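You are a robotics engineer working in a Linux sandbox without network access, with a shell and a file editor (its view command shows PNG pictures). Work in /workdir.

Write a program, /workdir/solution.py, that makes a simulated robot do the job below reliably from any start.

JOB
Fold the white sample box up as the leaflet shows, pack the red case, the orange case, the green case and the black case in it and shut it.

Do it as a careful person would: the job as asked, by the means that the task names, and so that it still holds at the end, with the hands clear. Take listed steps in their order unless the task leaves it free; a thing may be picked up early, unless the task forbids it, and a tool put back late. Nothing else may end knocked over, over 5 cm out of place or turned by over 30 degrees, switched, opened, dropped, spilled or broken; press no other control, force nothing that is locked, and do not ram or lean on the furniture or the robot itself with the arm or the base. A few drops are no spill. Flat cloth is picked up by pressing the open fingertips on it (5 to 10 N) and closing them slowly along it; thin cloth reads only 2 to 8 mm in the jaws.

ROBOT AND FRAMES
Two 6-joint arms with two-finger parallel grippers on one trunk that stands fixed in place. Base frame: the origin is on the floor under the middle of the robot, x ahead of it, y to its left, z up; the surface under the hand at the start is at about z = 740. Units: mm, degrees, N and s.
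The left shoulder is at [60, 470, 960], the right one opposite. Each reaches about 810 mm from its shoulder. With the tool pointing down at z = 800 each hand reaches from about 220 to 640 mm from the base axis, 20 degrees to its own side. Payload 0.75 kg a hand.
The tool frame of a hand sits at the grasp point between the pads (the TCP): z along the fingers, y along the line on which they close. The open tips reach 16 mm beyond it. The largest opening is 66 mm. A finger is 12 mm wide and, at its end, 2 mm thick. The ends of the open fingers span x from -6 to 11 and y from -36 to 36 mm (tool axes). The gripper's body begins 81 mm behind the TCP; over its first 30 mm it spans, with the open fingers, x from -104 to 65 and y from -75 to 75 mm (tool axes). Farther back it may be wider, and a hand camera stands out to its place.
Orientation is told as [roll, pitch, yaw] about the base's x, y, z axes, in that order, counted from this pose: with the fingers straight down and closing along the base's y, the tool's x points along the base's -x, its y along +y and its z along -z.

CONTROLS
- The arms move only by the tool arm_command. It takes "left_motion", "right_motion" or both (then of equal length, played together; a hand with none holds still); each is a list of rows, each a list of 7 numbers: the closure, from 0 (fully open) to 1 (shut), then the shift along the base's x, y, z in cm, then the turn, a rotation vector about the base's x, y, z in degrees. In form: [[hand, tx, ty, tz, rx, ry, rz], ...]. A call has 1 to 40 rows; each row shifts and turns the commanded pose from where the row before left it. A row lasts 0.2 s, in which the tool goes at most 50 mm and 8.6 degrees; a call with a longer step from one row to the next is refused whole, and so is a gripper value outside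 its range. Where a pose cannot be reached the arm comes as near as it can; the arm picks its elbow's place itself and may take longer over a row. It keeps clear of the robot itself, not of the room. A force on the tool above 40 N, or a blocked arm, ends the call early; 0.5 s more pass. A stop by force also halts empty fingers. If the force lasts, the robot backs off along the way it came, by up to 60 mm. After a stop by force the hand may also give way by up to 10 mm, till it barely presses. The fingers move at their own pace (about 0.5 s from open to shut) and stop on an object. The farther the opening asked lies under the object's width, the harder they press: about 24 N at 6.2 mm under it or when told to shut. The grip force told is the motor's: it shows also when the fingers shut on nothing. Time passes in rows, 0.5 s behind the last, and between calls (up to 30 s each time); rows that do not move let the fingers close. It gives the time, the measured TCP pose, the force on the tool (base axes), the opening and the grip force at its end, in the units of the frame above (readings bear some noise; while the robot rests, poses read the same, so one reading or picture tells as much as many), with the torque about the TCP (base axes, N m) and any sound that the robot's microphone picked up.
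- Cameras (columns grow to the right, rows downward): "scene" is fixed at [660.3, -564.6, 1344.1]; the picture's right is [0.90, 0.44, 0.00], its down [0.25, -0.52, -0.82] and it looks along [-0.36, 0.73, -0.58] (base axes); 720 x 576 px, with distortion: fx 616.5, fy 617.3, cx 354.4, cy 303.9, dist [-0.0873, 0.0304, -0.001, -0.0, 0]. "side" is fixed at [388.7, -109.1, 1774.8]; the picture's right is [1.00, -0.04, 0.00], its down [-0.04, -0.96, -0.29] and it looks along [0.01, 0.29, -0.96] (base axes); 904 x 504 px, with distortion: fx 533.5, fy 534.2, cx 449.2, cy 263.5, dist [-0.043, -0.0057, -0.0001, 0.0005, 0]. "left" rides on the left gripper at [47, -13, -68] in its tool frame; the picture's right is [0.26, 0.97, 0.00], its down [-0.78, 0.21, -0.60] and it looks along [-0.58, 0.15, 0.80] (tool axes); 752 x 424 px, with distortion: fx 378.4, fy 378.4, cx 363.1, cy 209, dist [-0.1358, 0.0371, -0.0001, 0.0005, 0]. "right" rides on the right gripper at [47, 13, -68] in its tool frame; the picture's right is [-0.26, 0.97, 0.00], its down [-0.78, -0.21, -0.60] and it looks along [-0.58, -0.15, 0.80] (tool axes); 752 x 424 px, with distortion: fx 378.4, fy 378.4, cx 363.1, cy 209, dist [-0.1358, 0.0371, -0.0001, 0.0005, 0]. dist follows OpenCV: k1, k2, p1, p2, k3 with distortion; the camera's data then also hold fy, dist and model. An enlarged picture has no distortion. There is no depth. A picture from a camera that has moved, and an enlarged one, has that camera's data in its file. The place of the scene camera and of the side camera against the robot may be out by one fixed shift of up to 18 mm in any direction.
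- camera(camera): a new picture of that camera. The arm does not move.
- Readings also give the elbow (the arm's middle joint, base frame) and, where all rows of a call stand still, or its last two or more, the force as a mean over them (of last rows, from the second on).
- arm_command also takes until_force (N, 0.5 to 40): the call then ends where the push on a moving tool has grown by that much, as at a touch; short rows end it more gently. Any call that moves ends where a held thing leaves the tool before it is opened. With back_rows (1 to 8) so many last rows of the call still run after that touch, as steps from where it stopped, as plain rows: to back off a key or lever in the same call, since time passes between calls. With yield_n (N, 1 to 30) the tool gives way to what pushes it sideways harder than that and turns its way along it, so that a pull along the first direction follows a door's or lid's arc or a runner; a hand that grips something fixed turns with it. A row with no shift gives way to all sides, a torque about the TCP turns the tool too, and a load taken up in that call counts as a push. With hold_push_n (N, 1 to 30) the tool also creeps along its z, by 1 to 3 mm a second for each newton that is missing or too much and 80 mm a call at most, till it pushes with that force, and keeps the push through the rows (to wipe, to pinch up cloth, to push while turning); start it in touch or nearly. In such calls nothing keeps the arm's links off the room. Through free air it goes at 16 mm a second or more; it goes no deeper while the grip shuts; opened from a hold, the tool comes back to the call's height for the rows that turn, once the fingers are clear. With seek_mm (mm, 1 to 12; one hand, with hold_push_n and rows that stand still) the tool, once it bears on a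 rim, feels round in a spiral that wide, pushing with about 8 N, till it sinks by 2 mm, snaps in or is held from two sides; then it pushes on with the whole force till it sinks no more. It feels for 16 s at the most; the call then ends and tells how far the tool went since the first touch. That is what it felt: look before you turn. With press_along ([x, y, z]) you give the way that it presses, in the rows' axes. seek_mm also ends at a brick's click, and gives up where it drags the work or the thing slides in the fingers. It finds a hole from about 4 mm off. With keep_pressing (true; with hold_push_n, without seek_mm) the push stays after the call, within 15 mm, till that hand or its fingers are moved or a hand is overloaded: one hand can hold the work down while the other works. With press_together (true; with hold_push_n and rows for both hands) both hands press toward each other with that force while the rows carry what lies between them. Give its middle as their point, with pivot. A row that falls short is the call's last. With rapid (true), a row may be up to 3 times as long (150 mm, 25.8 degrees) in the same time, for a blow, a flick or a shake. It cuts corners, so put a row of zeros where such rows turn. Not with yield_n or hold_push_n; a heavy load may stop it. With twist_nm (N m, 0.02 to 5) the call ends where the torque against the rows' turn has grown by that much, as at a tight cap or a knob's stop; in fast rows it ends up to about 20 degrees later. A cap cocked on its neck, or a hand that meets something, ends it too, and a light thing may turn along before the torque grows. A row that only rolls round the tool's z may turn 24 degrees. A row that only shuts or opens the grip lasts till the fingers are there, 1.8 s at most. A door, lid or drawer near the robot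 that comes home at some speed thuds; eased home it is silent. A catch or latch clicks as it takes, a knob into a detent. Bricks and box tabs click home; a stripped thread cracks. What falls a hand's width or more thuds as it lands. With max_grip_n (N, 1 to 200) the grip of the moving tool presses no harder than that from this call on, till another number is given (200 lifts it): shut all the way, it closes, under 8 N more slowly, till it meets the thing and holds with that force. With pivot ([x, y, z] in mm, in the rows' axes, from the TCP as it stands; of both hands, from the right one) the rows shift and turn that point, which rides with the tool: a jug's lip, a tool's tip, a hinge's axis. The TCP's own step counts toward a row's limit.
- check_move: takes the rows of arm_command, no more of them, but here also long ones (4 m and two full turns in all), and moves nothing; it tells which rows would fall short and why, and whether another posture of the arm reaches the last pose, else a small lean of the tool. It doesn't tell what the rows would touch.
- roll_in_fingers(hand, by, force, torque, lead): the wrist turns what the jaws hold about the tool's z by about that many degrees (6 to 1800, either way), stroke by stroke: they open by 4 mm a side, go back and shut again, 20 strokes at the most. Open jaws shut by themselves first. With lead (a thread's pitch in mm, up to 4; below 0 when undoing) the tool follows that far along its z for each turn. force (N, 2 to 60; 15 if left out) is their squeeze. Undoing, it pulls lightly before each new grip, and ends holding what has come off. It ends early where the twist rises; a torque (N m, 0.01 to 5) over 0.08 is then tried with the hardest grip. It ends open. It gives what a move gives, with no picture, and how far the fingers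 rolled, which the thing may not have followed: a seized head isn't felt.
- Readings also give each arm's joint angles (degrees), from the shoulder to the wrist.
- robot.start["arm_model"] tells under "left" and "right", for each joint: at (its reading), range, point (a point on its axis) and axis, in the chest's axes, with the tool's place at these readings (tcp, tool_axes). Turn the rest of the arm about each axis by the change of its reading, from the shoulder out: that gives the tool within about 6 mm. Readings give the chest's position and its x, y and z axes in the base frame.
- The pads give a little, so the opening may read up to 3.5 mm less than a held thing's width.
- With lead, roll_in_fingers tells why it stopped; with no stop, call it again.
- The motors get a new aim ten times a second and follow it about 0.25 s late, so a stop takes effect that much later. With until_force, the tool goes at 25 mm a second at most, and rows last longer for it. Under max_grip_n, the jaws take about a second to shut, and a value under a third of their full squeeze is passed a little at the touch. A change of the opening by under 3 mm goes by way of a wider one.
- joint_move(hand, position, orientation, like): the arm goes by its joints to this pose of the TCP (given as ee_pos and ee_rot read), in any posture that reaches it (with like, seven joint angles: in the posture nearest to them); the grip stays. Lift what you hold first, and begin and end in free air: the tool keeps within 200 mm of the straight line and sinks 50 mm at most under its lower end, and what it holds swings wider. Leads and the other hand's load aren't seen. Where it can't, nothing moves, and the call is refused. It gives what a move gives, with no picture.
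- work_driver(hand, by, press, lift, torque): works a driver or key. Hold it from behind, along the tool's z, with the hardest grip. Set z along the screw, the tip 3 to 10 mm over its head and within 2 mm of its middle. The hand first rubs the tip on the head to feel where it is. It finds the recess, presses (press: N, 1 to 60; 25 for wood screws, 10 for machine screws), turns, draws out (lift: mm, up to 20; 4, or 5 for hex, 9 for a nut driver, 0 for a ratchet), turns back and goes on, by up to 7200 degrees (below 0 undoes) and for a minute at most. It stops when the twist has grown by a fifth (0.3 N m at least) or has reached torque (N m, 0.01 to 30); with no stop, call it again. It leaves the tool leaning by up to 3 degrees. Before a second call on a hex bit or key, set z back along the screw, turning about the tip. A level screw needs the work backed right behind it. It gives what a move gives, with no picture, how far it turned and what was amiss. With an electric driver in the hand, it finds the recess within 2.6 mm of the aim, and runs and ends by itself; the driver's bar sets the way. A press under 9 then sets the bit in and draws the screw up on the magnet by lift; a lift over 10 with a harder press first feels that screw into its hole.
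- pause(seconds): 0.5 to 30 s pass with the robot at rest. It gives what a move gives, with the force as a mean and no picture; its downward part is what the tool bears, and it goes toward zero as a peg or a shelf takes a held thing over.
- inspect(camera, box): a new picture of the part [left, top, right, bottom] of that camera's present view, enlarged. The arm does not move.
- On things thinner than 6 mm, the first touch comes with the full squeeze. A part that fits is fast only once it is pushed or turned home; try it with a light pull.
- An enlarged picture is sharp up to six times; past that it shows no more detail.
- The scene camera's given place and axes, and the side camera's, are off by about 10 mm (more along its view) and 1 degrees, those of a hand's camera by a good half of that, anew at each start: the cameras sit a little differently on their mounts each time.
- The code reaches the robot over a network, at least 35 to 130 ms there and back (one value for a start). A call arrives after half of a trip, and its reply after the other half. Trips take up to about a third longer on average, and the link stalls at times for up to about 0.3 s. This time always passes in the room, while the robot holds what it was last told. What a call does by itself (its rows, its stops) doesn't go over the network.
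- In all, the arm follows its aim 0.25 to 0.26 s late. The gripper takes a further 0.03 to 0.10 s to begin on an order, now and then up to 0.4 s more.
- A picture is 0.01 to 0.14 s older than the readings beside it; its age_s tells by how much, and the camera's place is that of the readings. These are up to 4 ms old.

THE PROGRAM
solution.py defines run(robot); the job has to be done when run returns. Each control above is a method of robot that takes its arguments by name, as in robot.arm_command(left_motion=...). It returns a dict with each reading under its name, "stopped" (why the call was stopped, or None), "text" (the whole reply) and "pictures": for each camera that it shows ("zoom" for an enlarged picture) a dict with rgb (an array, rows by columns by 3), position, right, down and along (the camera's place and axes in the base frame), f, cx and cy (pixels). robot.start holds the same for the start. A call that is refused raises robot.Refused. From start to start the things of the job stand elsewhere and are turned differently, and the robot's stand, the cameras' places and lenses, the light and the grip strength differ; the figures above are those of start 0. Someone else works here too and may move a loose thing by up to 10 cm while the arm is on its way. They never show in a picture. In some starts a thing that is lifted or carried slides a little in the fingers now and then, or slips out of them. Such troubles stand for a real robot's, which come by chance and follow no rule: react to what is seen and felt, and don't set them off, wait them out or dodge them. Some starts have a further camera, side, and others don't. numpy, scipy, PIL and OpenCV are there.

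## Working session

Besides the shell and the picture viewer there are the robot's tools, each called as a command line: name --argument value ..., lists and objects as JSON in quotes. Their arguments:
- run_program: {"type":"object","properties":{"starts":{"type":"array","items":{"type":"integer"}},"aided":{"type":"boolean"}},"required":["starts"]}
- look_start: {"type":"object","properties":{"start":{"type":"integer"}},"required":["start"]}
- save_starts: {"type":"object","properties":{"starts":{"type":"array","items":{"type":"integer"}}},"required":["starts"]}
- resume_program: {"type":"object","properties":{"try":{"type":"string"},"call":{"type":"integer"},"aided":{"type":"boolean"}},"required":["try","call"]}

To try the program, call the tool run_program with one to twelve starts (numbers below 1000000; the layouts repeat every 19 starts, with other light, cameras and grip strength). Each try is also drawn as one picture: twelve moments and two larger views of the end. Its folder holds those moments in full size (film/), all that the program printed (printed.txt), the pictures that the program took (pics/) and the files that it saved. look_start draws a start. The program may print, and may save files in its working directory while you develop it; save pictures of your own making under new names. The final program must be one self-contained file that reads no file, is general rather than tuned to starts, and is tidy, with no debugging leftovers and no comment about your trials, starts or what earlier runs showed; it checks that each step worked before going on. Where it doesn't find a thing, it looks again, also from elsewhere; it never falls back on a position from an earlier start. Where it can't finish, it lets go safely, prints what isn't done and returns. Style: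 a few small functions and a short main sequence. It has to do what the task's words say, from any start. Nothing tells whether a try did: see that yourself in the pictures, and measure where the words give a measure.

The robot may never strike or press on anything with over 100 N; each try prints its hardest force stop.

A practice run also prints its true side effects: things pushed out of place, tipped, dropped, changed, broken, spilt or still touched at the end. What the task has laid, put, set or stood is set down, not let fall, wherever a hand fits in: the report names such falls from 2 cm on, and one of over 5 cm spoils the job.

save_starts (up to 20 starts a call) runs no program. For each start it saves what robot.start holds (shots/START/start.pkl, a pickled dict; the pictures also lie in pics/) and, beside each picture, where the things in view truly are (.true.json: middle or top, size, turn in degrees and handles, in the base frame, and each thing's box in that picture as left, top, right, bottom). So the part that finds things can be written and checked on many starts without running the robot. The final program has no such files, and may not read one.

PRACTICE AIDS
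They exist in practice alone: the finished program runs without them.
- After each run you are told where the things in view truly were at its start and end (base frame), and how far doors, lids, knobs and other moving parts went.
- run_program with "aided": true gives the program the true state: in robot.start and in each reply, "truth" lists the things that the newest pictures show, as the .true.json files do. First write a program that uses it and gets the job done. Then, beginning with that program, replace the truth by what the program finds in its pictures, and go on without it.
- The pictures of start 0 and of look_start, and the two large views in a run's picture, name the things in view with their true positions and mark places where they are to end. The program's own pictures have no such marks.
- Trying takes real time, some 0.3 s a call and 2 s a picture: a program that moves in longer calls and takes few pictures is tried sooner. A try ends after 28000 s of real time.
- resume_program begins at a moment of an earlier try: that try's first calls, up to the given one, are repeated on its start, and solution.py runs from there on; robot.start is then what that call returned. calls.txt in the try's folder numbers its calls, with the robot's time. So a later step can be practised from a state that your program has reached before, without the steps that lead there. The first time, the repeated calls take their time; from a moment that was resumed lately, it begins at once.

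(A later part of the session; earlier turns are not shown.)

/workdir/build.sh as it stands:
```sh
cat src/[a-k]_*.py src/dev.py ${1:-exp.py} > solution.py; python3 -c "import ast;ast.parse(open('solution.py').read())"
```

```bash
cd /workdir && cat src/h_lid.py src/dev.py; sh build.sh; export OMP_NUM_THREADS=1 OPENBLAS_NUM_THREADS=1; G='ERR|FAIL|END|carry' timeout 200 python3 mock.py 0 | tail -30
```

```text
# ---------------------------------------------------------------- the lid
LID_STATION = frame(turn(Z * 4), (436, 60, TABLE + HALF))       # both hands reach the box well here
LID_WAY = [  # the leading fingertip's place behind and above the back crease, the hand's lean and its opening
    (175, 113, 42, 6), (169, 70, 45, 6), (134, 66, 47, 6), (107, 101, 50, 6), (58, 116, 48, 6), (27, 102, 48, 16),
    (8, 86, 48, 66), (-24, 80, 45, 66), (-39, 74, 39, 66),
    (-48.4, 64.8, 32, 60), (-50.1, 60.5, 30, 60), (-51.4, 56.1, 28, 60), (-53, 45.1, 23, 60.5)]
RAISED = [{'back': back, 'lid': lid} for lid in (0, 15, 35, 52) for back in range(0, 91, 3)]
ABOVE_LID = TABLE + 200
OVER_LID = [(x, -62, 62) for x in range(-70, 83, 4)] + [(83, y, 62) for y in range(-62, 101, 4)]


def lid_frame(box, back, lid):
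    angles = [{'back': back, 'lid': lid}.get(name, 0) for name in NAMES[1:]]
    return panel_frames(box, angles)[NAMES.index('lid')]


def anchor_path(box):
    """Shut fingers come down on a packed case, so that the tray cannot tip."""
    return [(box @ hand_pose((38, -9, z), (.18, .58, -1), Y), 0, -push * Z) for z, push in ((95, 0), (34, 0), (18, 0), (19, 12))]


def lift_path(box):
    """Poses of a hand that holds a wing and raises the lid by it."""
    grip = hand_pose((-82.5, 185, 14), (0, -sin(47), -cos(47)), X)
    return [lid_frame(box, .92 * angle, .08 * angle) @ grip for angle in np.linspace(0, 81, 10)]


def lift_lid(arm, world):
    """While the other hand holds the tray down, pinch a wing and bend the back wall up."""
    helper, anchor, path = arm.partner, anchor_path(world.box()), lift_path(world.box())
    arm.park()
    perform(helper, [(0, anchor[:1]), (100, anchor[1:2])])
    helper.settle(anchor[1][0], 2, 1)
    perform(helper, [(50, anchor[2:])])
    where(W, helper, 'anchor')  #D
    arm.swing(shifted(path[0], Z * 50), 40)
    arm.go(path[0], speed=80, within=2)
    arm.follow(path[:1], 0, free=False)
    arm.follow(path[1:], speed=70, free=False)
    SNAP(arm, 'lift')  #D
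    arm.wait(10)
    arm.follow(path[:4:-1], speed=90, free=False)
    arm.follow(path[5:6], 36, free=False)
    arm.follow([path[5] @ frame(origin=-Z * 80)], free=False)
    perform(helper, [(60, anchor[2:0:-1]), (100, anchor[:1])])
    SNAP(arm, 'rest')  #D


def shut_path(arm, box):
    """One fingertip gets behind the raised lid and leads it over and down; the other ends up backing the back wall."""
    def at(stance, y, z, lean, width):
        return jaws(flat_hinge(box, 'back') @ frame(origin=X * -12), stance, INNER, y, z, -lean, width)

    return max(([at(stance, *way) for way in LID_WAY] for stance in (1, -1)), key=lambda path: arm.ease([p[0] for p in path]))


def shut(arm, world):
    """The left hand brings the lid down while the right one holds the box and then tucks the flap in."""
    helper, first = arm.partner, 3 * (world.angle('back') + world.angle('lid') > 80)
    arm.park()
    tuck, lid = approach(helper, world, 'tuck'), shut_path(arm, world.box())
    perform(helper, [(80, tuck[:1])])
    arm.swing(*lid[first][:2])
    perform(arm, [(90, lid[first + 1:7])])
    SNAP(arm, 'o5')  #D
    perform(arm, [(60, lid[7:10])])
    arm.settle(lid[9][0], 1.5, 2)
    SNAP(arm, 'over')  #D
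    if arm.tip[2, 3] > lid[9][0][2, 3] + 6:
        raise Failed('the lid is caught on its way down')
    perform(helper, [(100, tuck[1:4])])
    helper.settle(tuck[3][0], 2, 2)
    SNAP(helper, 't5')  #D
    perform(helper, [(30, tuck[4:6])])
    for push, lower in zip(tuck[6:9], lid[9:12]):
        perform(helper, [(30, [push])])
        helper.settle(push[0], 2, 2)
        perform(arm, [(30, [lower])])
        arm.settle(lower[0], 1.5, 1)
        SNAP(helper, 't')  #D
    perform(helper, [(60, tuck[9:])])
    SNAP(arm, 'tucked')  #D
    home, width, _ = lid[-1]
    perform(arm, [(25, [lid[-1], (shifted(home, -Z * 2), width, -12 * Z)])])
    SNAP(arm, 'home')  #D
    arm.wait(12)
    perform(arm, [(25, [lid[-1], (shifted(home, Z * 8 + home[:3, 2] * -6), OPEN, 0 * Z)]),
                  (100, [(home @ frame(origin=-Z * 150), OPEN, 0 * Z)])])
    SNAP(arm, 'up')  #D


def is_shut(world):
    """Whether nothing of the lid is seen to stand above the box, and no case is seen in it."""
    return world.card_at(world.left, OVER_LID, 330, .6) < .25 and not any(
        cases_in(world, world.view(name), world.state[:3], 100) for name in ('left', *world.misses))


def close_lid(world):
    """Raise the lid and shut it, until it is seen to stay shut."""
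    left, right = world.left, world.right
    for _ in range(5):
        raised = world.angle('back') >= 20
        bring(world, left, LID_STATION, *((15, 45) if raised else (5, 12)))
        left.clear = right.clear = ABOVE_LID
        attempt(shut if raised else lift_lid, left, world)
        right.retreat()
        right.park()
        if raised and is_shut(world):
            SNAP(left, 'end')  #D
            return
        world.expect('back', 40, 5)
        world.track(left, RAISED)
    raise Failed('the lid does not stay shut')


def move_to_lid_station(world):
    world.cases, world.station = {}, LID_STATION
    world.right.park()
    bring(world, world.left, world.station)


# ---------------------------------------------------------------- the job
def sides_in_turn(world):
    """The side walls, first the one that the hand gets at with less turning of the box."""
    return sorted(('side+', 'side-'), key=lambda name: -handiest(world.left, functools.partial(rolling, name), world.station)[0])


def steps(world):
    """The job's steps in their order: what each does, its function and its details."""
    yield 'find the box and the cases', survey
    yield from ((f'raise the wall {name}', fold, name) for name in sides_in_turn(world))
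    yield from ((f'fold in the {name}', fold_ear, name) for name in ('front ear+', 'back ear+', 'back ear-', 'front ear-'))
    yield 'break the crease of the inner wall', fold, 'rim'
    yield from ((f'square the wall {name}', square_side, name) for name in ('side+', 'side-'))
    yield 'lock the front wall', lock_front
    yield from ((f'pack the {colour} case', pack_case, colour) for colour in COLOURS)
    yield 'bring the box to where the lid is shut', move_to_lid_station
    yield from ((f'raise the lid\'s {name}', fold, name) for name in ('wing+', 'wing-', 'flap'))
    yield 'shut the lid', close_lid


def clear_hands(world):
    for arm in world.arms.values():
        with contextlib.suppress(Failed, world.robot.Refused):
            arm.retreat()
            arm.park()


def achieve(world, step, *details):
    """Do a step, beginning it anew twice if it fails. Gives what went wrong, if it never worked."""
    for count in range(3):
        try:
            if count and world.station is not None:
                world.track(world.left, shift=60, spin=25)
            return step(world, *details)
        except (Failed, world.robot.Refused) as failure:
            log('STEP FAILED', failure)  #D
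            trouble = str(failure)
            clear_hands(world)
    return trouble


def run(robot):
    world = World(Listener(robot))
    WORLD(world)  #D
    for purpose, *step in steps(world):
        trouble = achieve(world, *step)
        if trouble:
            print(f'Not done: could not {purpose} ({trouble}), so the later steps are left undone too.')
            return
    clear_hands(world)
    print('The box is folded, packed and shut.')


# ---- development harness
import pickle, sys, time, os, traceback
np.set_printoptions(precision=1, suppress=True, linewidth=220)
TRUE={'right side':'side+','left side':'side-','right front ear':'front ear+','left front ear':'front ear-','right back ear':'back ear+','left back ear':'back ear-','front wall':'front','wall top':'rim','inner wall':'inner','back wall':'back','lid':'lid','right lid wing':'wing+','left lid wing':'wing-','lid flap':'flap'}
SHORT=dict(zip(NAMES,'B s+ s- fe+ fe- be+ be- F rim in bk lid w+ w- flap'.split()))
class Rob:
    def __init__(s,r): s.r=r; s.n=0; s.start=r.start; s.Refused=r.Refused; s.last=r.start; s.truth=r.start.get('truth'); s.clock=0; s.trace=[]
    def __getattr__(s,k):
        def f(**kw):
            s.n+=1; r=getattr(s.r,k)(**kw); s.last=r; s.clock=r.get('clock',s.clock)
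            if r.get('pictures'): s.truth=r.get('truth')
            if k!='arm_command' and 'heard' in r['text']: log('   !! heard in',k,re.findall('heard.*',r['text']))
            if k=='arm_command':
                extra=[' '.join(l for l in r['text'].split('chest axes')[-1].split('\n')[1:] if not l.startswith('stops so far'))]
                if extra and extra[0].strip(): log('   !!',extra[0].strip()[:300])
            return r
        return f
RB=None; LOG=None
def log(*a):
    if LOG: print('[%d %.0fs]'%(RB.n,RB.clock),*a,file=LOG,flush=True)
    else: print(*a)
def truth_angles():
    return {TRUE[t['name'][17:]]:t['now'] for t in RB.truth or [] if t['name'][17:] in TRUE}
def truth_box():
    for t in RB.truth or []:
        if t['name']=='white sample box': return t
def tstr():
    b=truth_box(); a=truth_angles()
    return ('T(%d %d %d y%d t%d) '%(*b['centre'],b['yaw'],b['tilt']) if b else '')+' '.join('%s=%.0f'%(SHORT[k],a[k]) for k in NAMES if k in a and abs(a[k])>.7)
def overlay(w,view,state):
    im=view.picture['rgb'][...,::-1].copy(); C=w.camera(view.name,view.picture,state)
    for u in project(view.picture,C,box_edges(w.frames(state),C)[1]):
        if abs(u).max()<3000: cv2.circle(im,(int(u[0]*8),int(u[1]*8)),8,(0,0,255),-1,cv2.LINE_AA,3)
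    return im
def DEBUG(w,view,state,share):
    global LASTLOOK
    LASTLOOK=view,state,share
    if RB is None: return
    t=truth_angles(); bad=' '.join('%s~%.0f'%(SHORT[k],state[slot(k)]) for k in t if abs(state[slot(k)]-t[k])>5)
    log('look',view.name,'%.2f'%share,'E(%.0f %.0f y%.0f)'%tuple(state[[0,1,5]]),bad,'|',tstr())
    os.makedirs('dbg',exist_ok=True); cv2.imwrite('dbg/%03d_%s.jpg'%(RB.n,view.name),overlay(w,view,state))
    REC[-1].update(out=state.copy(),share=share,truth=t,box=truth_box()); pickle.dump(REC[-1],open('looks.pkl','ab'))
REC=[]
def RECORD(w,view,guesses,shift,spin,widest):
    if RB is not None: REC[:]=[dict(n=view.n,state=w.state.copy(),cov=w.cov.astype('f4'),name=view.name,pic={k:v for k,v in view.picture.items() if k!='rgb'},guesses=guesses,shift=shift,spin=spin,widest=widest)]
def STRIP(view,pixels,hues):
    if RB is None: return
    log('strip',np.percentile(warmth(hues),[0,10,50,90,100])*100 if len(hues) else None,'table %.0f'%(100*warmth(W.table_hue)),len(hues),tstr())
    im=view.picture['rgb'][...,::-1].copy()
    for u in pixels: cv2.circle(im,(int(u[0]),int(u[1])),1,(0,0,255),-1)
    os.makedirs('dbg',exist_ok=True); cv2.imwrite('dbg/%03d_strip.jpg'%RB.n,im)
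_vi=View.__init__
def vi(s,*a): _vi(s,*a); s.n=RB.n if RB else 0
View.__init__=vi
def where(w,a,tag=''):
    B=np.linalg.inv(w.box()); log(tag,'tip',apply(B,a.tip[:3,3]),'err',B[:3,:3]@gap(a.true_tool(a.goal)@TIP,a.tip)[:3],'f',a.force.round(),'w',a.width,a.squeeze)
def snap(w,tag='',centre=(0,-40,30),r=110):
    v=w.view('scene',apply(w.box(),[centre]),r); os.makedirs('dbg',exist_ok=True); cv2.imwrite('dbg/%03d_z%s.jpg'%(RB.n,tag),v.picture['rgb'][...,::-1]); T=list(RB.truth or [])
    if 'side' in w.misses:
        v=w.view('side',apply(w.box(),[centre]),r); cv2.imwrite('dbg/%03d_y%s.jpg'%(RB.n,tag),v.picture['rgb'][...,::-1]); RB.truth=T+list(RB.truth or [])
    log('snap',tag,tstr())
def variant():
    m=re.search(r'start(\d+)',os.getcwd()); return int(m[1])//19 if m else 0
def PAINTS(f):
    global LASTP
    LASTP=f
def WORLD(w):
    global W
    W=w
def SNAP(a,tag):
    where(W,a,tag); lid=not(tag[0] in 'pr'); snap(W,tag,(0,50,50) if lid else (0,-50,30),170 if lid else 110)
_track=World.track
def cheat_track(w,arm,guesses=({},),shift=27,spin=12):
    try: _track(w,arm,guesses,shift,spin); lost=False
    except Failed:
        if not RB.start.get('truth'): raise
        lost=True
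    if not RB.start.get('truth'): return
    t=truth_angles(); b=truth_box()
    def wrong(): return [k for k in t if abs(t[k]-w.angle(k))>(9 if k not in('rim','inner') and 'ear' not in k else 16)]
    if lost or wrong() or not b or np.linalg.norm(b['centre'][:2]-w.state[:2])>14:
        RB.camera(camera='scene'); t=t|truth_angles(); b=truth_box() or b; log('CHEAT','lost'*lost,wrong(),tstr())
        if lost or np.linalg.norm(b['centre'][:2]-w.state[:2])>14: w.place(*b['centre'][:2],b['yaw'])
        for k in (t if lost else wrong()): w.expect(k,t[k],2)
        w.loosen(3,1.5); w.aim(arm,w.state[:3],250); w.look(w.view(arm.side),widest=20)
World.track=cheat_track
if 'run' in globals(): job=run
def run(robot):
    global RB,LOG
    RB=Rob(robot); LOG=open('log.txt','w')
    try: job(RB); log('END')
    except Exception: log("ERR "+" ".join(traceback.format_exc().split("\n")[-7:])[-500:])
def PLAY(arm,speed,points,tag,cuts):
    i=0
    for j in [c for c in cuts if c<len(points)]+[len(points)]:
        perform(arm,[(speed,points[i:j])]); i=j; SNAP(arm,'%s%d'%(tag,j))
def CHEAT(w):
    if not RB.start.get('truth'): return
    T=RB.truth; RB.camera(camera='scene'); t=truth_angles(); bad=[k for k in t if abs(t[k]-w.angle(k))>12]
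    for k in bad: w.expect(k,t[k],3)
    if bad: log('CHEAT',bad,tstr())
def startno():
    m=re.search(r'start(\d+)',os.getcwd()); return int(m[1]) if m else 0
Not done: could not pack the black case (no hand can take the black case), so the later steps are left undone too.
[307 578s] carry red left [426.  -49.2] tilt 15 [365.9 120.8]
[323 593s] carry orange left [612.6  80.3] tilt 35 [410.  20.]
[335 607s] carry orange left [410.  20.] tilt 0 [421.6 159.8]
[351 623s] carry green right [ 484.5 -156.5] tilt 0 [330. -40.]
[364 639s] carry green left [330. -40.] tilt 0 [333.8 166.7]
[381 660s] STEP FAILED no hand can take the black case
[388 666s] STEP FAILED no hand can take the black case
[392 669s] END
```

```bash
cd /workdir && cat src/g_pack.py; cat mock.py
```

```text
# ---------------------------------------------------------------- packing
SLOTS = [(-34, -24), (34, -24), (-34, 32), (34, 32)]        # places of the cases on the box's bottom
SHORT_OF = frame(origin=(25, 0, -70))                       # from a hold to the pose for a close look
BACK_OUT = frame(origin=(0, 0, -45))
RELEASE = 53.                                               # opening that frees a case and fits between the walls


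def hold_on_case(tilt, yaw):
    """Fingertip pose on a case's sides, in the case's frame."""
    ahead = turn(Z * yaw) @ X
    return hand_pose(ahead * 7 * np.tan(np.radians(tilt)) + Z * (3 + 5 * abs(sin(tilt))),
                     ahead * sin(tilt) - Z * cos(tilt), np.cross(Z, ahead))


HOLDS = [hold_on_case(tilt, yaw + skew) for tilt, skew in
         sorted(itertools.product(range(-40, 51, 5), (0, 12, -12, 24, -24)),
                key=lambda way: abs(way[0]) + 2.5 * abs(way[1]) + 40 * (way[0] < -10))
         for yaw in (0, 90, 180, 270)]


def obstacles(world, colour):
    """Points on whatever of the box stands up, and on the other cases."""
    square = np.array([(1, 1), (1, -1), (-1, -1), (-1, 1)]) * CASE[0] / 2
    shapes = [(pose, corners) for pose, (*_, corners) in zip(world.frames(), PANELS.values())] + \
        [(shifted(case, Z * CASE[1]), square) for name, case in world.cases.items() if name != colour]
    points = np.concatenate([apply(pose, np.array(points_along([*corners, corners[0]], 7))[:, :3] * [1, 1, 0])
                             for pose, corners in shapes])
    return points[points[:, 2] > TABLE + 9]


def fits(arm, tip, width, points):
    """Whether the hand reaches this pose from above and keeps off these points."""
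    above = [shifted(tip @ back, Z * 25) for back in (BACK_OUT, SHORT_OF)] if width == OPEN else [shifted(tip, Z * 70)]
    way = [tip, *above]
    if min(map(arm.slack, way)) < 1 or min(map(beam_gap, way)) < 5:
        return False
    x, y, z = apply(np.linalg.inv(tip), np.concatenate([points, points - Z * 20, points - Z * 40])).T
    outside = [z, x - np.interp(-z, [0, 60, 97], [5, 17, 65]), -x - np.interp(-z, [0, 60, 97], [5, 28, 104]),
               abs(y) - np.interp(-z, [0, 97], [width / 2 + 1, width / 2 + 46])]
    return np.max(outside, 0).min() > 1.5


def spots_for(world, colour, suits):
    """Poses on the free table that suit a case, those first that both the carrying hand and the left one reach well."""
    box, case = outline(world.corners()), world.cases[colour][:3, 3]
    others = [pose[:3, 3] for name, pose in world.cases.items() if name != colour]
    spots = [spot for spot in world.room if spot[0] > 320 and abs(spot[1]) < 170 and depth_in(box, spot) < -45
             and all(np.linalg.norm(spot - other) > 85 for other in others) and suits(spot)]
    carrier = min(world.arms.values(), key=lambda arm: np.linalg.norm(case - arm.shoulder))
    spots.sort(key=lambda spot: np.linalg.norm([max(np.linalg.norm(spot - arm.shoulder) - 600, 0) for arm in (world.left, carrier)]) +
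               .1 * np.linalg.norm(spot - case))
    return [frame(turn(Z * heading(spot - world.left.shoulder)), spot) for spot in spots[:40]]


def carries(world, colour, places):
    """Ways of carrying a case to these places, the best first: a hand, its hold, and the case's pose there.
    Only the left hand reaches into the box, and nearly upright."""
    case, points = world.cases[colour], obstacles(world, colour)
    arms = sorted(world.arms.values(), key=lambda arm: np.linalg.norm(case[:3, 3] - arm.shoulder))
    holds = {arm: list(itertools.islice((hold for hold in HOLDS if fits(arm, case @ hold, OPEN, points)), 40)) for arm in arms}
    for some, place in itertools.product((slice(6), slice(6, None)), places):
        ways = [(world.left, hold) for hold in holds[world.left][:14] if -hold[2, 2] > cos(27)] if in_box(world, place) else \
            [(arm, hold) for arm in arms for hold in holds[arm][some]]
        for arm, hold in ways:
            targets = [place @ frame(turn(Z * yaw)) for yaw in (0, 90, 180, 270)]
            targets.sort(key=lambda target: abs(arm.joints_for(target @ hold)[5]))
            yield from itertools.islice(((arm, hold, target) for target in targets if fits(arm, target @ hold, RELEASE, points)), 1)


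def take(arm, world, colour, hold):
    """Look closely at a case from just short of it and grip it. Tells whether it is held."""
    case = world.cases[colour]
    arm.swing(case @ hold @ SHORT_OF, OPEN)
    found = cases_in(world, world.view(arm.side), case[:3, 3], 90, case[2, 3] + CASE[1])
    seen = next((pose for pose in found.values() if np.linalg.norm((pose - case)[:2, 3]) < 30), found.get(colour))
    log('close look', colour, None if seen is None else gap(case, seen))  #D
    if seen is None:
        return False
    shift, spin = (seen - case)[:3, 3] * [1, 1, 0], wrap(4 * gap(case, seen)[5]) / 4
    case = frame(turn(Z * spin) @ case[:3, :3], case[:3, 3] + shift)
    if np.linalg.norm(shift) > 20 or abs(spin) > 12:
        world.cases[colour] = case
        return False
    arm.go(case @ hold @ frame(origin=-Z * 30), within=2)
    arm.follow([case @ hold], speed=60)
    arm.settle(case @ hold, 2, 1)
    log('  at', gap(case @ hold, arm.tip))  #D
    if np.linalg.norm(gap(case @ hold, arm.tip)[:3]) > 8:
        return False
    arm.follow([case @ hold], 52, free=False)
    arm.follow([case @ hold], 37, free=False)
    log('  grip', arm.width, arm.squeeze)  #D
    return holding(arm)


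def holding(arm):
    return 41 < arm.width < 62 and arm.squeeze > 8


def put(arm, pose):
    """Carry a case low over the walls and set it down. Tells whether it stayed in the hand till then."""
    arm.swing(shifted(pose, Z * 55), clear=TABLE + 66)
    if not holding(arm):
        return False
    arm.follow([shifted(pose, Z * 22)])
    arm.settle(shifted(pose, Z * 22), 1.5, 2)
    arm.follow([shifted(pose, -Z)], speed=50, free=False)
    log('  put', arm.width, arm.squeeze, gap(pose, arm.tip)[:3])  #D
    kept = holding(arm)
    arm.follow([shifted(pose, -Z)], max(RELEASE, arm.width + 6), free=False)
    arm.follow([shifted(pose, Z * 70)], free=False)
    return kept


def deliver(arm, pose):
    """Set the held case down at a pose, or back where it was if the arm is stopped twice. Tells whether it got there."""
    origin = arm.tip
    with contextlib.suppress(Failed):
        arm.follow([origin @ BACK_OUT], free=False)
    for goal in (pose, pose, origin):
        with contextlib.suppress(Failed):
            return put(arm, goal) and goal is pose


def in_box(world, case):
    return (abs(apply(np.linalg.inv(world.box()), case[:3, 3])[:2]) < (80, 62)).all()


def note_cases(world, view, *where):
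    for colour, case in cases_in(world, view, *where).items():
        world.cases = {name: pose for name, pose in world.cases.items() if np.linalg.norm((pose - case)[:2, 3]) > 35}
        world.cases[colour] = shifted(case, Z * 2 * HALF * in_box(world, case))


def seek(world, colour):
    """Look for a case in and round the box, and then all over the table. If it is hidden, it is taken to be where
    it was last seen or set down."""
    believed = world.cases.pop(colour, None)
    try:
        world.right.park()
        world.track(world.left)
        world.aim(world.left, world.state[:3], 260)
        note_cases(world, world.view('left'), world.state[:3], 240)
        views = outlooks(world)
        while colour not in world.cases and (view := next(views, None)):
            note_cases(world, view)
    finally:
        log('  sought', colour, colour in world.cases)  #D
        if believed is not None:
            world.cases.setdefault(colour, believed)
    if colour not in world.cases:
        raise Failed(f'the {colour} case was not found')


def move_case(world, colour, placed, places):
    """Carry a case until it is placed. After a miss, another way of carrying it is tried."""
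    misses = 0
    for _ in range(9):
        if colour not in world.cases:
            seek(world, colour)
        case = world.cases[colour]
        if placed(case):
            return
        ways = list(itertools.islice(carries(world, colour, places()), max(2 * misses - 1, 1)))
        if not ways:
            raise Failed(f'no hand can take the {colour} case')
        arm, hold, target = ways[-1]
        log('carry', colour, arm.side, case[:2, 3], 'tilt %.0f' % np.degrees(np.arccos(-hold[2, 2])), target[:2, 3])  #D
        arm.partner.park()
        if arm not in world.calibrated:
            world.calibrate(arm)
        if attempt(take, arm, world, colour, hold) and deliver(arm, target @ hold):
            world.cases[colour] = target
        else:
            arm.retreat()
            misses += 1
        if world.cases[colour] is case or in_box(world, world.cases[colour]):
            seek(world, colour)
    raise Failed(f'the {colour} case could not be carried')


def make_room(world, goal):
    """Set aside the cases that lie in the box's way to a pose."""
    def jam(point):
        return max(crowding(advance(box, gap(box, goal) * share), point) for share in (.25, .5, .75, 1))

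    box, crowding = world.box(), crowding_of(world)
    for colour in [colour for colour, case in world.cases.items() if jam(case[:3, 3]) > 10]:
        with contextlib.suppress(Failed):
            move_case(world, colour, lambda case: jam(case[:3, 3]) <= 10, lambda: spots_for(
                world, colour, lambda spot: not jam(spot) and np.linalg.norm(spot - goal[:3, 3]) > 220))


def pack_case(world, colour):
    """Set a case on the freest place in the box, by way of the table if the left hand does not reach it."""
    def places():
        slots = [world.box() @ frame(origin=(*slot, HALF)) for slot in SLOTS]
        slot = max(slots, key=lambda slot: min(50, *np.linalg.norm(case_places(world) - slot[:3, 3], axis=1)))
        far = np.linalg.norm(world.cases[colour][:3, 3] - world.left.shoulder)
        return [slot] + spots_for(world, colour, lambda spot: np.linalg.norm(spot - world.left.shoulder) < far - 25)

    move_case(world, colour, functools.partial(in_box, world), places)


"""Kinematic dry run of solution.py, to catch Python errors: python3 mock.py START"""
import sys,os,pickle,copy,numpy as np,cv2
n=int(sys.argv[1]); S=pickle.load(open('/workdir/shots/%d/start.pkl'%n,'rb')); os.makedirs('/tmp/mock%d'%n,exist_ok=True); os.chdir('/tmp/mock%d'%n)
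G={}; exec(compile(open('/workdir/solution.py').read(),'solution.py','exec'),G)
import json
class M:
    class Refused(Exception): pass
    def __init__(s):
        s.start=copy.copy(S); s.st={k:v for k,v in S.items() if k!='pictures'}; s.t=0; s.T={}
        s.truth=json.load(open('/workdir/shots/%d/pics/000_scene.true.json'%n))['things']; s.start['truth']=s.truth
        if len(sys.argv)>2:
            d=pickle.load(open('/workdir/runs/'+sys.argv[2],'rb'))
            for k in('left','right'): s.set(k,d['arms'][k]['aim'])
            s.start.update(s.st)
        for k in('left','right'):
            r,p,y=s.st[k+'_ee_rot']; t=G['turn']; s.T[k]=G['frame'](t(G['Z']*y)@t(G['Y']*p)@t(G['X']*r)@G['DOWN'],s.st[k+'_ee_pos'])
    def set(s,k,T):
        from scipy.spatial.transform import Rotation as R
        s.T[k]=T; s.st[k+'_ee_pos']=list(T[:3,3]); s.st[k+'_ee_rot']=list(R.from_matrix(T[:3,:3]@G['DOWN'].T).as_euler('xyz',degrees=True))
    def rep(s,**k): return dict(s.st,clock=s.t,stopped=None,text='chest axes\n',pictures={},truth=s.truth)|k
    def arm_command(s,**kw):
        for k in('left','right'):
            rows=kw.get(k+'_motion')
            if rows:
                assert 1<=len(rows)<=40; T=s.T[k]
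                for r in rows:
                    assert 0<=r[0]<=1 and np.linalg.norm(r[1:4])<=5 and np.linalg.norm(r[4:])<=8.6 and np.isfinite(r).all(),r
                    T=G['advance'](T,np.r_[np.array(r[1:4])*10,r[4:]])
                s.set(k,T); s.st[k+'_gripper_width']=min(66*(1-rows[-1][0])+3,66); s.st[k+'_gripper_force']=10.; m=len(rows)
        s.t+=.2*m+.6; return s.rep()
    def joint_move(s,hand,position,orientation,like):
        r,p,y=orientation; t=G['turn']; s.set(hand,G['frame'](t(G['Z']*y)@t(G['Y']*p)@t(G['X']*r)@G['DOWN'],position)); return s.rep()
    def pause(s,seconds): s.t+=seconds; return s.rep()
    def camera(s,camera): return s.rep(pictures={camera:S['pictures'].get(camera,S['pictures']['scene'])})
    def inspect(s,camera,box): return s.rep(pictures={'zoom':S['pictures']['scene']})
W=G['World']; look0=W.look; cases0=G['cases_in']; cnt={}
def look(s,view,guesses=({},),shift=0,spin=0,widest=14):
    if shift>200: return look0(s,view,guesses,shift,spin,widest)
    g=guesses[0]
    if view.name!='left' or s.fresh:
        if 'front' in g: g=dict(front=52,rim=20,inner=0) if s.angle('front')<38 else dict(front=89,rim=80,inner=99)
        elif 'back' in g: g=dict(back=38,lid=0)
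        elif g: k=list(g)[0]; a=s.angle(k); g={k:(69 if a<60 else 85) if 'ear' in k else min([x for x in (25,37,67,86,95) if x>a]+[95])}
    else: g={}
    for a,b in g.items(): s.expect(a,b,2)
    return True
W.fresh=False; G['CHEAT']=lambda w:0; card0=W.card_at; W.card_at=lambda s,a,p,*k:card0(s,a,p,*k)*0+(len(p)<30 and s.angle('front')<80); ph=G['press_home']; G["press_home"]=lambda a,w,*m:(ph(a,w,*m),setattr(a,'clicks',1)); G['STRIP']=lambda *a:0; G['RECORD']=lambda *a:0
W.look=look; W.track=G['_track']; TR={}
def cases(w,view,centre=None,reach=560,top=0):
    if not TR: TR.update(cases0(w,G['View']('scene',S['pictures']['scene']))|cases0(w,G['View']('side',S['pictures']['side'])))
    return dict(TR)
G['cases_in']=cases; put0=G['put']; take0=G['take']; CUR=[]
def take(arm,w,c,hold): CUR[:]=c,hold; return take0(arm,w,c,hold)
def put(arm,pose): TR[CUR[0]]=pose@np.linalg.inv(CUR[1]); return put0(arm,pose)
G['take'],G['put']=take,put; G['holding']=lambda a:True; G['RIM_STRIP']=None; G['snap']=lambda *a:0; G['DEBUG']=lambda *a:0
G['run'](M()); L=open('log.txt').read().split('\n'); import re; print('\n'.join(l[:300] for l in L if re.search(os.environ.get('G','ERR|FAIL|END|carry'),l)))
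```

```bash
cd /workdir && cat src/f_steps.py
```

```text
# ---------------------------------------------------------------- the tray
FINGER_PLACES = {'side+': (138, 0), 'side-': (-138, 0), 'front': (0, -168)}     # where fingers get at flat walls
FOLDS = {  # length of the flap, angle at which it should stay, angle to which it is bent for that
    'side': (42.8, 78, 146), 'rim': (47.1, 12, 146), 'wing': (34.6, 85, 160), 'flap': (35.5, 45, 100)}
KNACKS = [  # tried in turn on a flat flap's edge: roll of the hand, its inward push, its squeeze and its speed
    (0, 5, 12, 35), (0, 6, 13, 35), (-.7, 5, 12, 35), (0, 8, 12, 50), (.7, 5, 12, 35), (0, 7, 15, 35)]


def outlooks(world):
    """Pictures of the table: from the fixed cameras with the arms out of the way, then from the hands."""
    for arm in world.arms.values():
        arm.park()
    yield from map(world.view, world.misses)
    for arm in world.arms.values():
        for x, y in ((420, 200), (420, 0), (560, 100)):
            world.aim(arm, np.array([x, y * arm.sign, TABLE]), 380)
            yield world.view(arm.side)
        arm.park()


def find_blank(world):
    first = [View(name, world.robot.start['pictures'][name]) for name in world.misses]
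    for view in itertools.chain(first, outlooks(world)):
        for y in (150, -150):
            world.place(430, y, 0)
            if world.look(view, shift=260, spin=180):
                return
    raise Failed('the flat box was not found')


def outline(points):
    return cv2.convexHull(np.array(points, 'f4')[:, :2].copy())


def depth_in(hull, point):
    return cv2.pointPolygonTest(hull, (float(point[0]), float(point[1])), True)


def crowding_of(world):
    """A measure of how far things at some points would be in the way of the box, or of fingers beside it, at a pose."""
    shape = outline(apply(np.linalg.inv(world.box()), world.corners()))
    fingers = np.array([place for name, place in FINGER_PLACES.items() if world.angle(name) < 60] + [(0, 0)])

    def crowding(pose, points):
        return sum(max(depth_in(shape, point) + 42, 65 - np.linalg.norm(point[:2] - fingers, axis=1).min(), 0)
                   for point in apply(np.linalg.inv(pose), np.reshape(points, (-1, 3))))

    return crowding


def case_places(world):
    return [case[:3, 3] for case in world.cases.values()]


def choose_station(world, arm):
    """A pose for folding, near the blank's own: well within the arm's reach, off the robot and clear of the cases."""
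    def cost(pose):
        across, along, _ = apply(np.linalg.inv(box), pose[:3, 3])
        return max(across * np.sign(box[0, 0]), .3 * abs(across)) + .2 * abs(along) + 3 * max(380 - pose[0, 3], 0) + \
            .5 * crowding(pose, case_places(world)) + 1.5 * max(np.linalg.norm((pose[:3, 3] - arm.shoulder)[:2]) - 415, 0)

    box, crowding = world.box(), crowding_of(world)
    return min((frame(box[:3, :3], spot) for spot in level_grid((400, 230 * arm.sign), 110, box[2, 3], 10).reshape(-1, 3)), key=cost)


def map_table(world, views):
    """Note the table's hue, taken from round the blank, and the spots where there is room for a case."""
    grid = level_grid(WORKSPACE, 300, TABLE, 5.)
    bare = np.zeros(grid.shape[:2], 'u1')
    cv2.fillConvexPoly(bare, ((outline(world.corners())[:, 0] - grid[0, 0, :2]) / 5)[:, ::-1].round().astype('i4'), 1)
    rim = cv2.dilate(bare, disc(13)) > bare
    hues = np.array([np.where(view.clear(pixels)[..., None], hue(sample(cv2.blur(view.picture['rgb'], (3, 3)), pixels)), 9)
                     for view in views for pixels in [world.pixels(view, grid)]])
    world.table_hue = np.median(hues[:, rim][hues[:, rim, 0] < 9], 0)
    bare |= (np.linalg.norm(hues - world.table_hue, axis=-1) < .06).any(0)
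    bare |= np.any([np.linalg.norm(grid - place, axis=-1) < 45 for place in case_places(world) + [Z]], 0)
    bare = cv2.erode(cv2.morphologyEx(bare, cv2.MORPH_CLOSE, disc(9)), disc(15))
    world.room = grid[::4, ::4][bare[::4, ::4] > 0]


def survey(world):
    """Find the box, the cases and the free table, and choose a place for folding."""
    find_blank(world)
    world.right.park()
    world.calibrate(world.left)
    world.left.park()
    views = list(map(world.view, world.misses))
    for view in views:
        world.look(view, shift=27, spin=6)
        note_cases(world, view)
    map_table(world, views)
    world.station = choose_station(world, world.left)
    log('station', world.station[:2, 3], {c: p[:2, 3] for c, p in world.cases.items()}, world.table_hue * 100, len(world.room))  #D


def attempt(move, arm, *details):
    """Make a move on the box; if the arm is stopped, let go and rise."""
    try:
        return move(arm, *details)
    except Failed as failure:
        log('FAIL', failure)  #D
        arm.retreat()


def handiest(arm, poses_for, box):
    """The slack that a move on the box leaves the joints, and the stance that suits it better."""
    def merit(stance):
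        poses = poses_for(box, stance)
        return min(5, *map(arm.slack, poses)) - .001 * abs(arm.joints_for(poses[0])[5]), stance

    return max(map(merit, (1, -1)))


def rolling(name, box, stance):
    """Poses that a hand passes through in a stroke."""
    return [jaws(flat_hinge(box, name), stance, INNER, -22, 0, roll, 40)[0] for roll in (0, 30, 40, 45, 50)]


def drag(arm, start, end):
    """Slide the empty box over the table with the fingertips pressed on its bottom."""
    def at(point, z, push=0., pull=0.):
        pose, width, force = jaws(frame(turn(Z * heading(start - arm.shoulder)), point), 1, MIDDLE, 0, z, 0, 30, push)
        return pose, width, force + pull * unit(end - start)

    perform(arm, [(0, [at(start, 70)]), (100, [at(start, 9)]), (50, [at(start, 1), at(start, HALF, 10)]),
                  (80, [at(start + (end - start) * share, HALF, 10, 4) for share in (.1, 1)] + [at(end, HALF, 10)]),
                  (100, [at(end, 4), at(end, 70)])])


def slide(arm, start, end, walls, hold=.5):
    """Pinch one of these side walls, which sets it upright, and slide the box to another pose."""
    grips = [hand_pose((np.sign(PANELS[wall][1][0]) * 88, 5, 22), (0, -sin(tilt), -cos(tilt)), X * stance)
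             for tilt in (0, 10, -10, 20, -20, 30, -30) for wall in walls for stance in (1, -1)]
    stages = [advance(start, gap(start, end) * share) for share in (0, .5, 1)]
    grip = max(grips, key=lambda grip: min(6, *(arm.slack(pose @ grip) for pose in stages)) -
               .1 * max(np.ptp([arm.joints_for(pose @ grip)[5] for pose in stages]) - 150, 0))
    arm.swing(shifted(start @ grip, Z * 45), 32)
    arm.follow([start @ grip])
    arm.follow([start @ grip], 0)
    arm.follow([pose @ grip for pose in stages[1:]], speed=110, free=False)
    arm.wait(hold)
    arm.follow([arm.tip], 26, free=False)
    arm.follow([shifted(arm.tip, Z * 60)], free=False)


def bring(world, arm, goal, spin=12, near=28):
    """Bring the box to a pose unless it is near it. While it is flat, it is only shifted."""
    for slack in (1, 1.3, 1.6):
        box, walls = world.box(), [wall for wall in ('side+', 'side-') if world.angle(wall) > 65]
        end = frame((goal if walls else box)[:3, :3], np.r_[goal[:2, 3], box[2, 3]])
        there = np.linalg.norm(gap(box, end)[:2]) < near * slack and abs(gap(box, end)[5]) < spin * slack
        make_room(world, box if there else end)
        if there:
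            return
        log('bring', gap(box, end))  #D
        if walls:
            attempt(slide, arm, box, end, walls)
        else:
            attempt(drag, arm, box[:3, 3], end[:3, 3])
        world.place(*end[:2, 3], heading(end[:, 0]))
        world.doubt(4, *walls)
        world.track(arm)


def flat_hinge(box, name):
    return hinge(panel_frames(box, np.zeros(len(NAMES) - 1)), name)


def bring_for(world, arm, poses_for):
    """Bring the box to its station, turned just so far that the wrist suits a move. Gives the stance for the move."""
    def cost(pose):
        return abs(gap(world.station, pose)[5]) + 16 * pose[0, 1] - 20 * handiest(arm, poses_for, pose)[0]

    goal = min((world.station @ frame(turn(Z * spin)) for spin in range(-48, 49, 6)), key=cost)
    bring(world, arm, goal, *((16, 28) if handiest(arm, poses_for, world.box())[0] > 0 else (4, 14)))
    return handiest(arm, poses_for, world.box())[1]


def angles_of(name):
    """Guesses at where a flap stays after it was worked on. A side wall's last stroke may bend its ears out."""
    ears = [child for child in NAMES if PANELS[child][0] == name and 'ear' in child]
    return [{name: angle, **dict.fromkeys(ears, out)} for out in ((0, -14, -28, -45) if ears else (0,))
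            for angle in range(72 if out else -66 if 'ear' in name else -6, 108, 3)]


def knack_for(name, rest, count):
    """A flap that has begun to rise needs less force. So does the rim, since more would buckle the crease beyond it."""
    if name == 'rim':
        return (0, -.7, .7)[count % 3], 2 + count // 3, 8 + count // 3, 35
    return KNACKS[count % len(KNACKS)] if rest < 8 else (0, 4, 10, 35) if rest < 20 else (0, 2, 8, 35)


def fold(world, name):
    """Work a flap over, stroke by stroke, until it stays up."""
    arm, (length, wanted, peak) = world.left, FOLDS[name.strip('+-')]
    spare = 4
    for count in range(18):
        rest = world.angle(name) + .86 * world.angle('inner') * (name == 'rim')
        if rest > wanted + 2 * min(spare, 0):
            return
        spare -= rest > 20
        stance = bring_for(world, arm, functools.partial(rolling, name))
        place = hinge(world.frames(), name)
        log('fold', name, '%.0f' % rest, stance)  #D
        if rest > 58 and peak > 146:
            attempt(sweep, arm, place, stance, length, rest, peak, 10)
        else:
            hold = 10 if 'side' in name and rest > 20 else .5
            attempt(stroke, arm, place, stance, length, rest, min(peak, 146), hold, knack_for(name, rest, count))
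        world.track(arm, angles_of(name))
    raise Failed(f'the {name} fold does not stay up')


def sweep_ear(world, arm, name, *details):
    def poses_for(box, stance):
        return [point[0] for point in ear_path(box, name, *details, stance)[3][1][:16:5]]

    stance = bring_for(world, arm, poses_for)
    log('ear', name, details[1:])  #D
    attempt(perform, arm, ear_path(world.box(), name, *details, stance))
    world.doubt(6, PANELS[name][0])
    world.track(arm, angles_of(name), 36, 25)


def fold_ear(world, name):
    """Sweep an ear in, and then past its place so that it stays square to its wall."""
    far = False
    for count in range(7):
        if far and world.angle(name) > 77 - 2 * count:
            return
        far = world.angle(name) > 48
        start, goal = (55, 155 if 'back' in name else 149) if far else (world.angle(name) - 3, 126)
        sweep_ear(world, world.left, name, EAR_SWEEPS[int(far)], start, goal)
    raise Failed(f'the {name} does not stay in')


def square_side(world, name):
    """Hold a side wall upright for a while, since folding its ears has leaned it out."""
    attempt(slide, world.left, world.box(), world.box(), [name], 10)
    world.expect(name, 84, 4)
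    world.track(world.left)


FRONT_MOVES = {  # path, hand, leans of the hand with the best first, and usual details of the path
    'pin': (pin_path, 'left', (15, 5), (76,)), 'raise': (raise_path, 'right', (30, 35, 40), (0, 15)),
    'roll': (roll_path, 'right', (30, 35, 40), (55, 85)), 'press': (press_path, 'left', (8, 14, 0), (-3,)),
    'tuck': (tuck_path, 'right', (45, 50, 55), ())}


def front_way(world, box, move):
    """How easy the best way of making a move on the front wall is, its stance and its lean."""
    path, side, leans, details = FRONT_MOVES[move]
    arm, rated = world.arms[side], []
    for (rank, lean), stance in itertools.product(enumerate(leans), (1, -1)):
        poses = [point[0] for point in path(flat_hinge(box, 'front'), stance, lean, *details)]
        inward = poses[-1][:3, 0] @ box[:3, 0] * arm.sign < 0
        rated.append((min(arm.ease(poses[1:-1:2] + poses[-1:]), 4) - .1 * rank - 1.5 * (not inward), stance, lean))
    return max(rated)


def front_station(world):
    """A pose near the box's own, clear of the cases, at which one hand reaches the front wall and the other the bottom."""
    def cost(pose):
        move = gap(box, pose)
        return .15 * np.linalg.norm(move[:2]) + .2 * abs(move[5]) + .15 * pose[1, 3] + \
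            .2 * sum(crowding(advance(box, move * share), case_places(world)) for share in (.35, .7, 1))

    box, crowding = world.box(), crowding_of(world)
    poses = [frame(turn(Z * yaw), spot) for yaw in (15, 25, 35, 45) for spot in level_grid((400, 140, 0), 100, box[2, 3], 20).reshape(-1, 3)
             if spot[0] > 330 and np.linalg.norm(spot - world.right.shoulder) < 790]
    for pose in sorted(poses, key=cost):
        if all(front_way(world, pose, move)[0] > 2 for move in ('roll', 'raise', 'pin', 'press')):
            return pose
    raise Failed('there is no place where both hands reach the box')


def front_angles(world):
    """Angles of the front wall and of the inner wall against the table."""
    return world.angle('front'), sum(map(world.angle, ('front', 'rim', 'inner')))


def front_path(world, move):
    """The path of a move as a function of its details, for the box's pose at that time."""
    _, stance, lean = front_way(world, world.box(), move)
    log(move, _, stance, lean, np.array(front_angles(world)))  #D
    return lambda *details: FRONT_MOVES[move][0](flat_hinge(world.box(), 'front'), stance, lean, *details)


def pin(arm, world, inside):
    """Hold the box's bottom down."""
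    path = front_path(world, 'pin')(inside)
    perform(arm, [(0, path[:1]), (100, path[1:2]), (50, path[2:])])
    where(world, arm, 'pin')  #D
    return True


def approach(arm, world, move, *more):
    """Look at the front wall from the start of a move and go in; gives the rest of its path."""
    path_for = front_path(world, move)
    perform(arm, [(0, path_for(*front_angles(world), *more)[:1])])
    world.loosen(3, 1.5)
    world.look(world.view(arm.side), widest=20)
    CHEAT(world)  #D
    path = path_for(*front_angles(world), *more)
    perform(arm, [(100, path[:2])])
    arm.settle(path[1][0], 2, 2)
    return path[2:]


def raise_front(arm, world):
    path = approach(arm, world, 'raise')
    perform(arm, [(45, path[:-3])])
    arm.wait(8)
    perform(arm, [(70, path[-3:])])


def roll(arm, world):
    """Turn the inner wall down. Unless its tabs drop in by themselves, lead them over the slots while the other hand
    presses on the wall's top."""
    *path, loosen, squeeze = approach(arm, world, 'roll')
    perform(arm, [(35, path)])
    SNAP(arm, 'pr')  #D
    if arm.width < 14:
        perform(arm, [(15, [loosen])])
        SNAP(arm, 'ps')  #D
        arm.partner.retreat()
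        with pressing(arm.partner, world, apply(np.linalg.inv(flat_hinge(world.box(), 'front')), arm.tip[:3, 3])[1] + 1):
            for _ in range(3):
                if not world.robot.clicked:
                    perform(arm, [(15, [squeeze] * 3 + [loosen])])
                    SNAP(arm, 'ps')  #D
    else:
        arm.wait(3)
    arm.follow([arm.tip], 40, 50, free=False)
    arm.retreat()


@contextlib.contextmanager
def pressing(arm, world, middle=-3):
    """Keep pressing on the front wall's top."""
    log('  middle %.1f' % middle)  #D
    path = front_path(world, 'press')(middle)
    perform(arm, [(0, path[:1]), (100, path[1:2])])
    arm.settle(path[1][0], 1.5, 2)
    perform(arm, [(30, path[2:])])
    SNAP(arm, 'pp')  #D
    yield
    perform(arm, [(60, path[2::-1])])


def press_home(arm, world):
    with pressing(arm, world):
        arm.wait(.5)


def calibrate_both(world):
    for arm in world.arms.values():
        if arm not in world.calibrated:
            arm.partner.park()
            world.calibrate(arm)


LOCKED = {'front': 89.4, 'rim': 80, 'inner': 99}
SPRUNG = [{'front': front, 'rim': rim, 'inner': inner}
          for rim, inner in ((15, 0), (38, 0), (62, 0), (56, 36), (55, 62), (37, 70)) for front in range(0, 72, 3)]
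BEFORE_WALL = [(x, -80, 44) for x in range(-60, 61, 5)]


def check_front(world):
    """Tells whether the front wall stands; if it has sprung back, notes how far."""
    for name in NAMES[1:5]:
        world.expect(name, 86, 5)
    if not world.robot.clicked:
        world.track(world.left, SPRUNG + [LOCKED] * 3)
        if world.card_at(world.left, BEFORE_WALL, 240) > .5:
            if world.angle('front') > 72:
                world.track(world.left, SPRUNG)
            return False
    for name, angle in (LOCKED | dict.fromkeys(NAMES[1:5], 89)).items():
        world.expect(name, angle, 1.5)
    world.track(world.left)
    return True


def lock_front(world):
    """Raise the front wall and roll the inner wall down over the ears until its tabs click home."""
    left, right = world.left, world.right
    world.station = front_station(world)
    log('station', world.station[:2, 3], heading(world.station[:, 0]))  #D
    presses, standing = 0, world.angle('front') > 80
    for _ in range(8):
        if world.robot.clicked or presses > 2 and standing:
            log('LOCKED', presses, world.robot.clicked)  #D
            return
        bring(world, left, world.station, 7, 14)
        calibrate_both(world)
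        right.park()
        if standing:
            attempt(press_home, left, world)
            presses += 1
        else:
            move, inside = (raise_front, 48) if world.angle('front') < 38 else (roll, 76)
            if attempt(pin, left, world, inside):
                attempt(move, right, world)
                left.retreat()
            right.park()
        standing = check_front(world)
        SNAP(left, 'pz')  #D
    raise Failed('the front wall does not lock')
```

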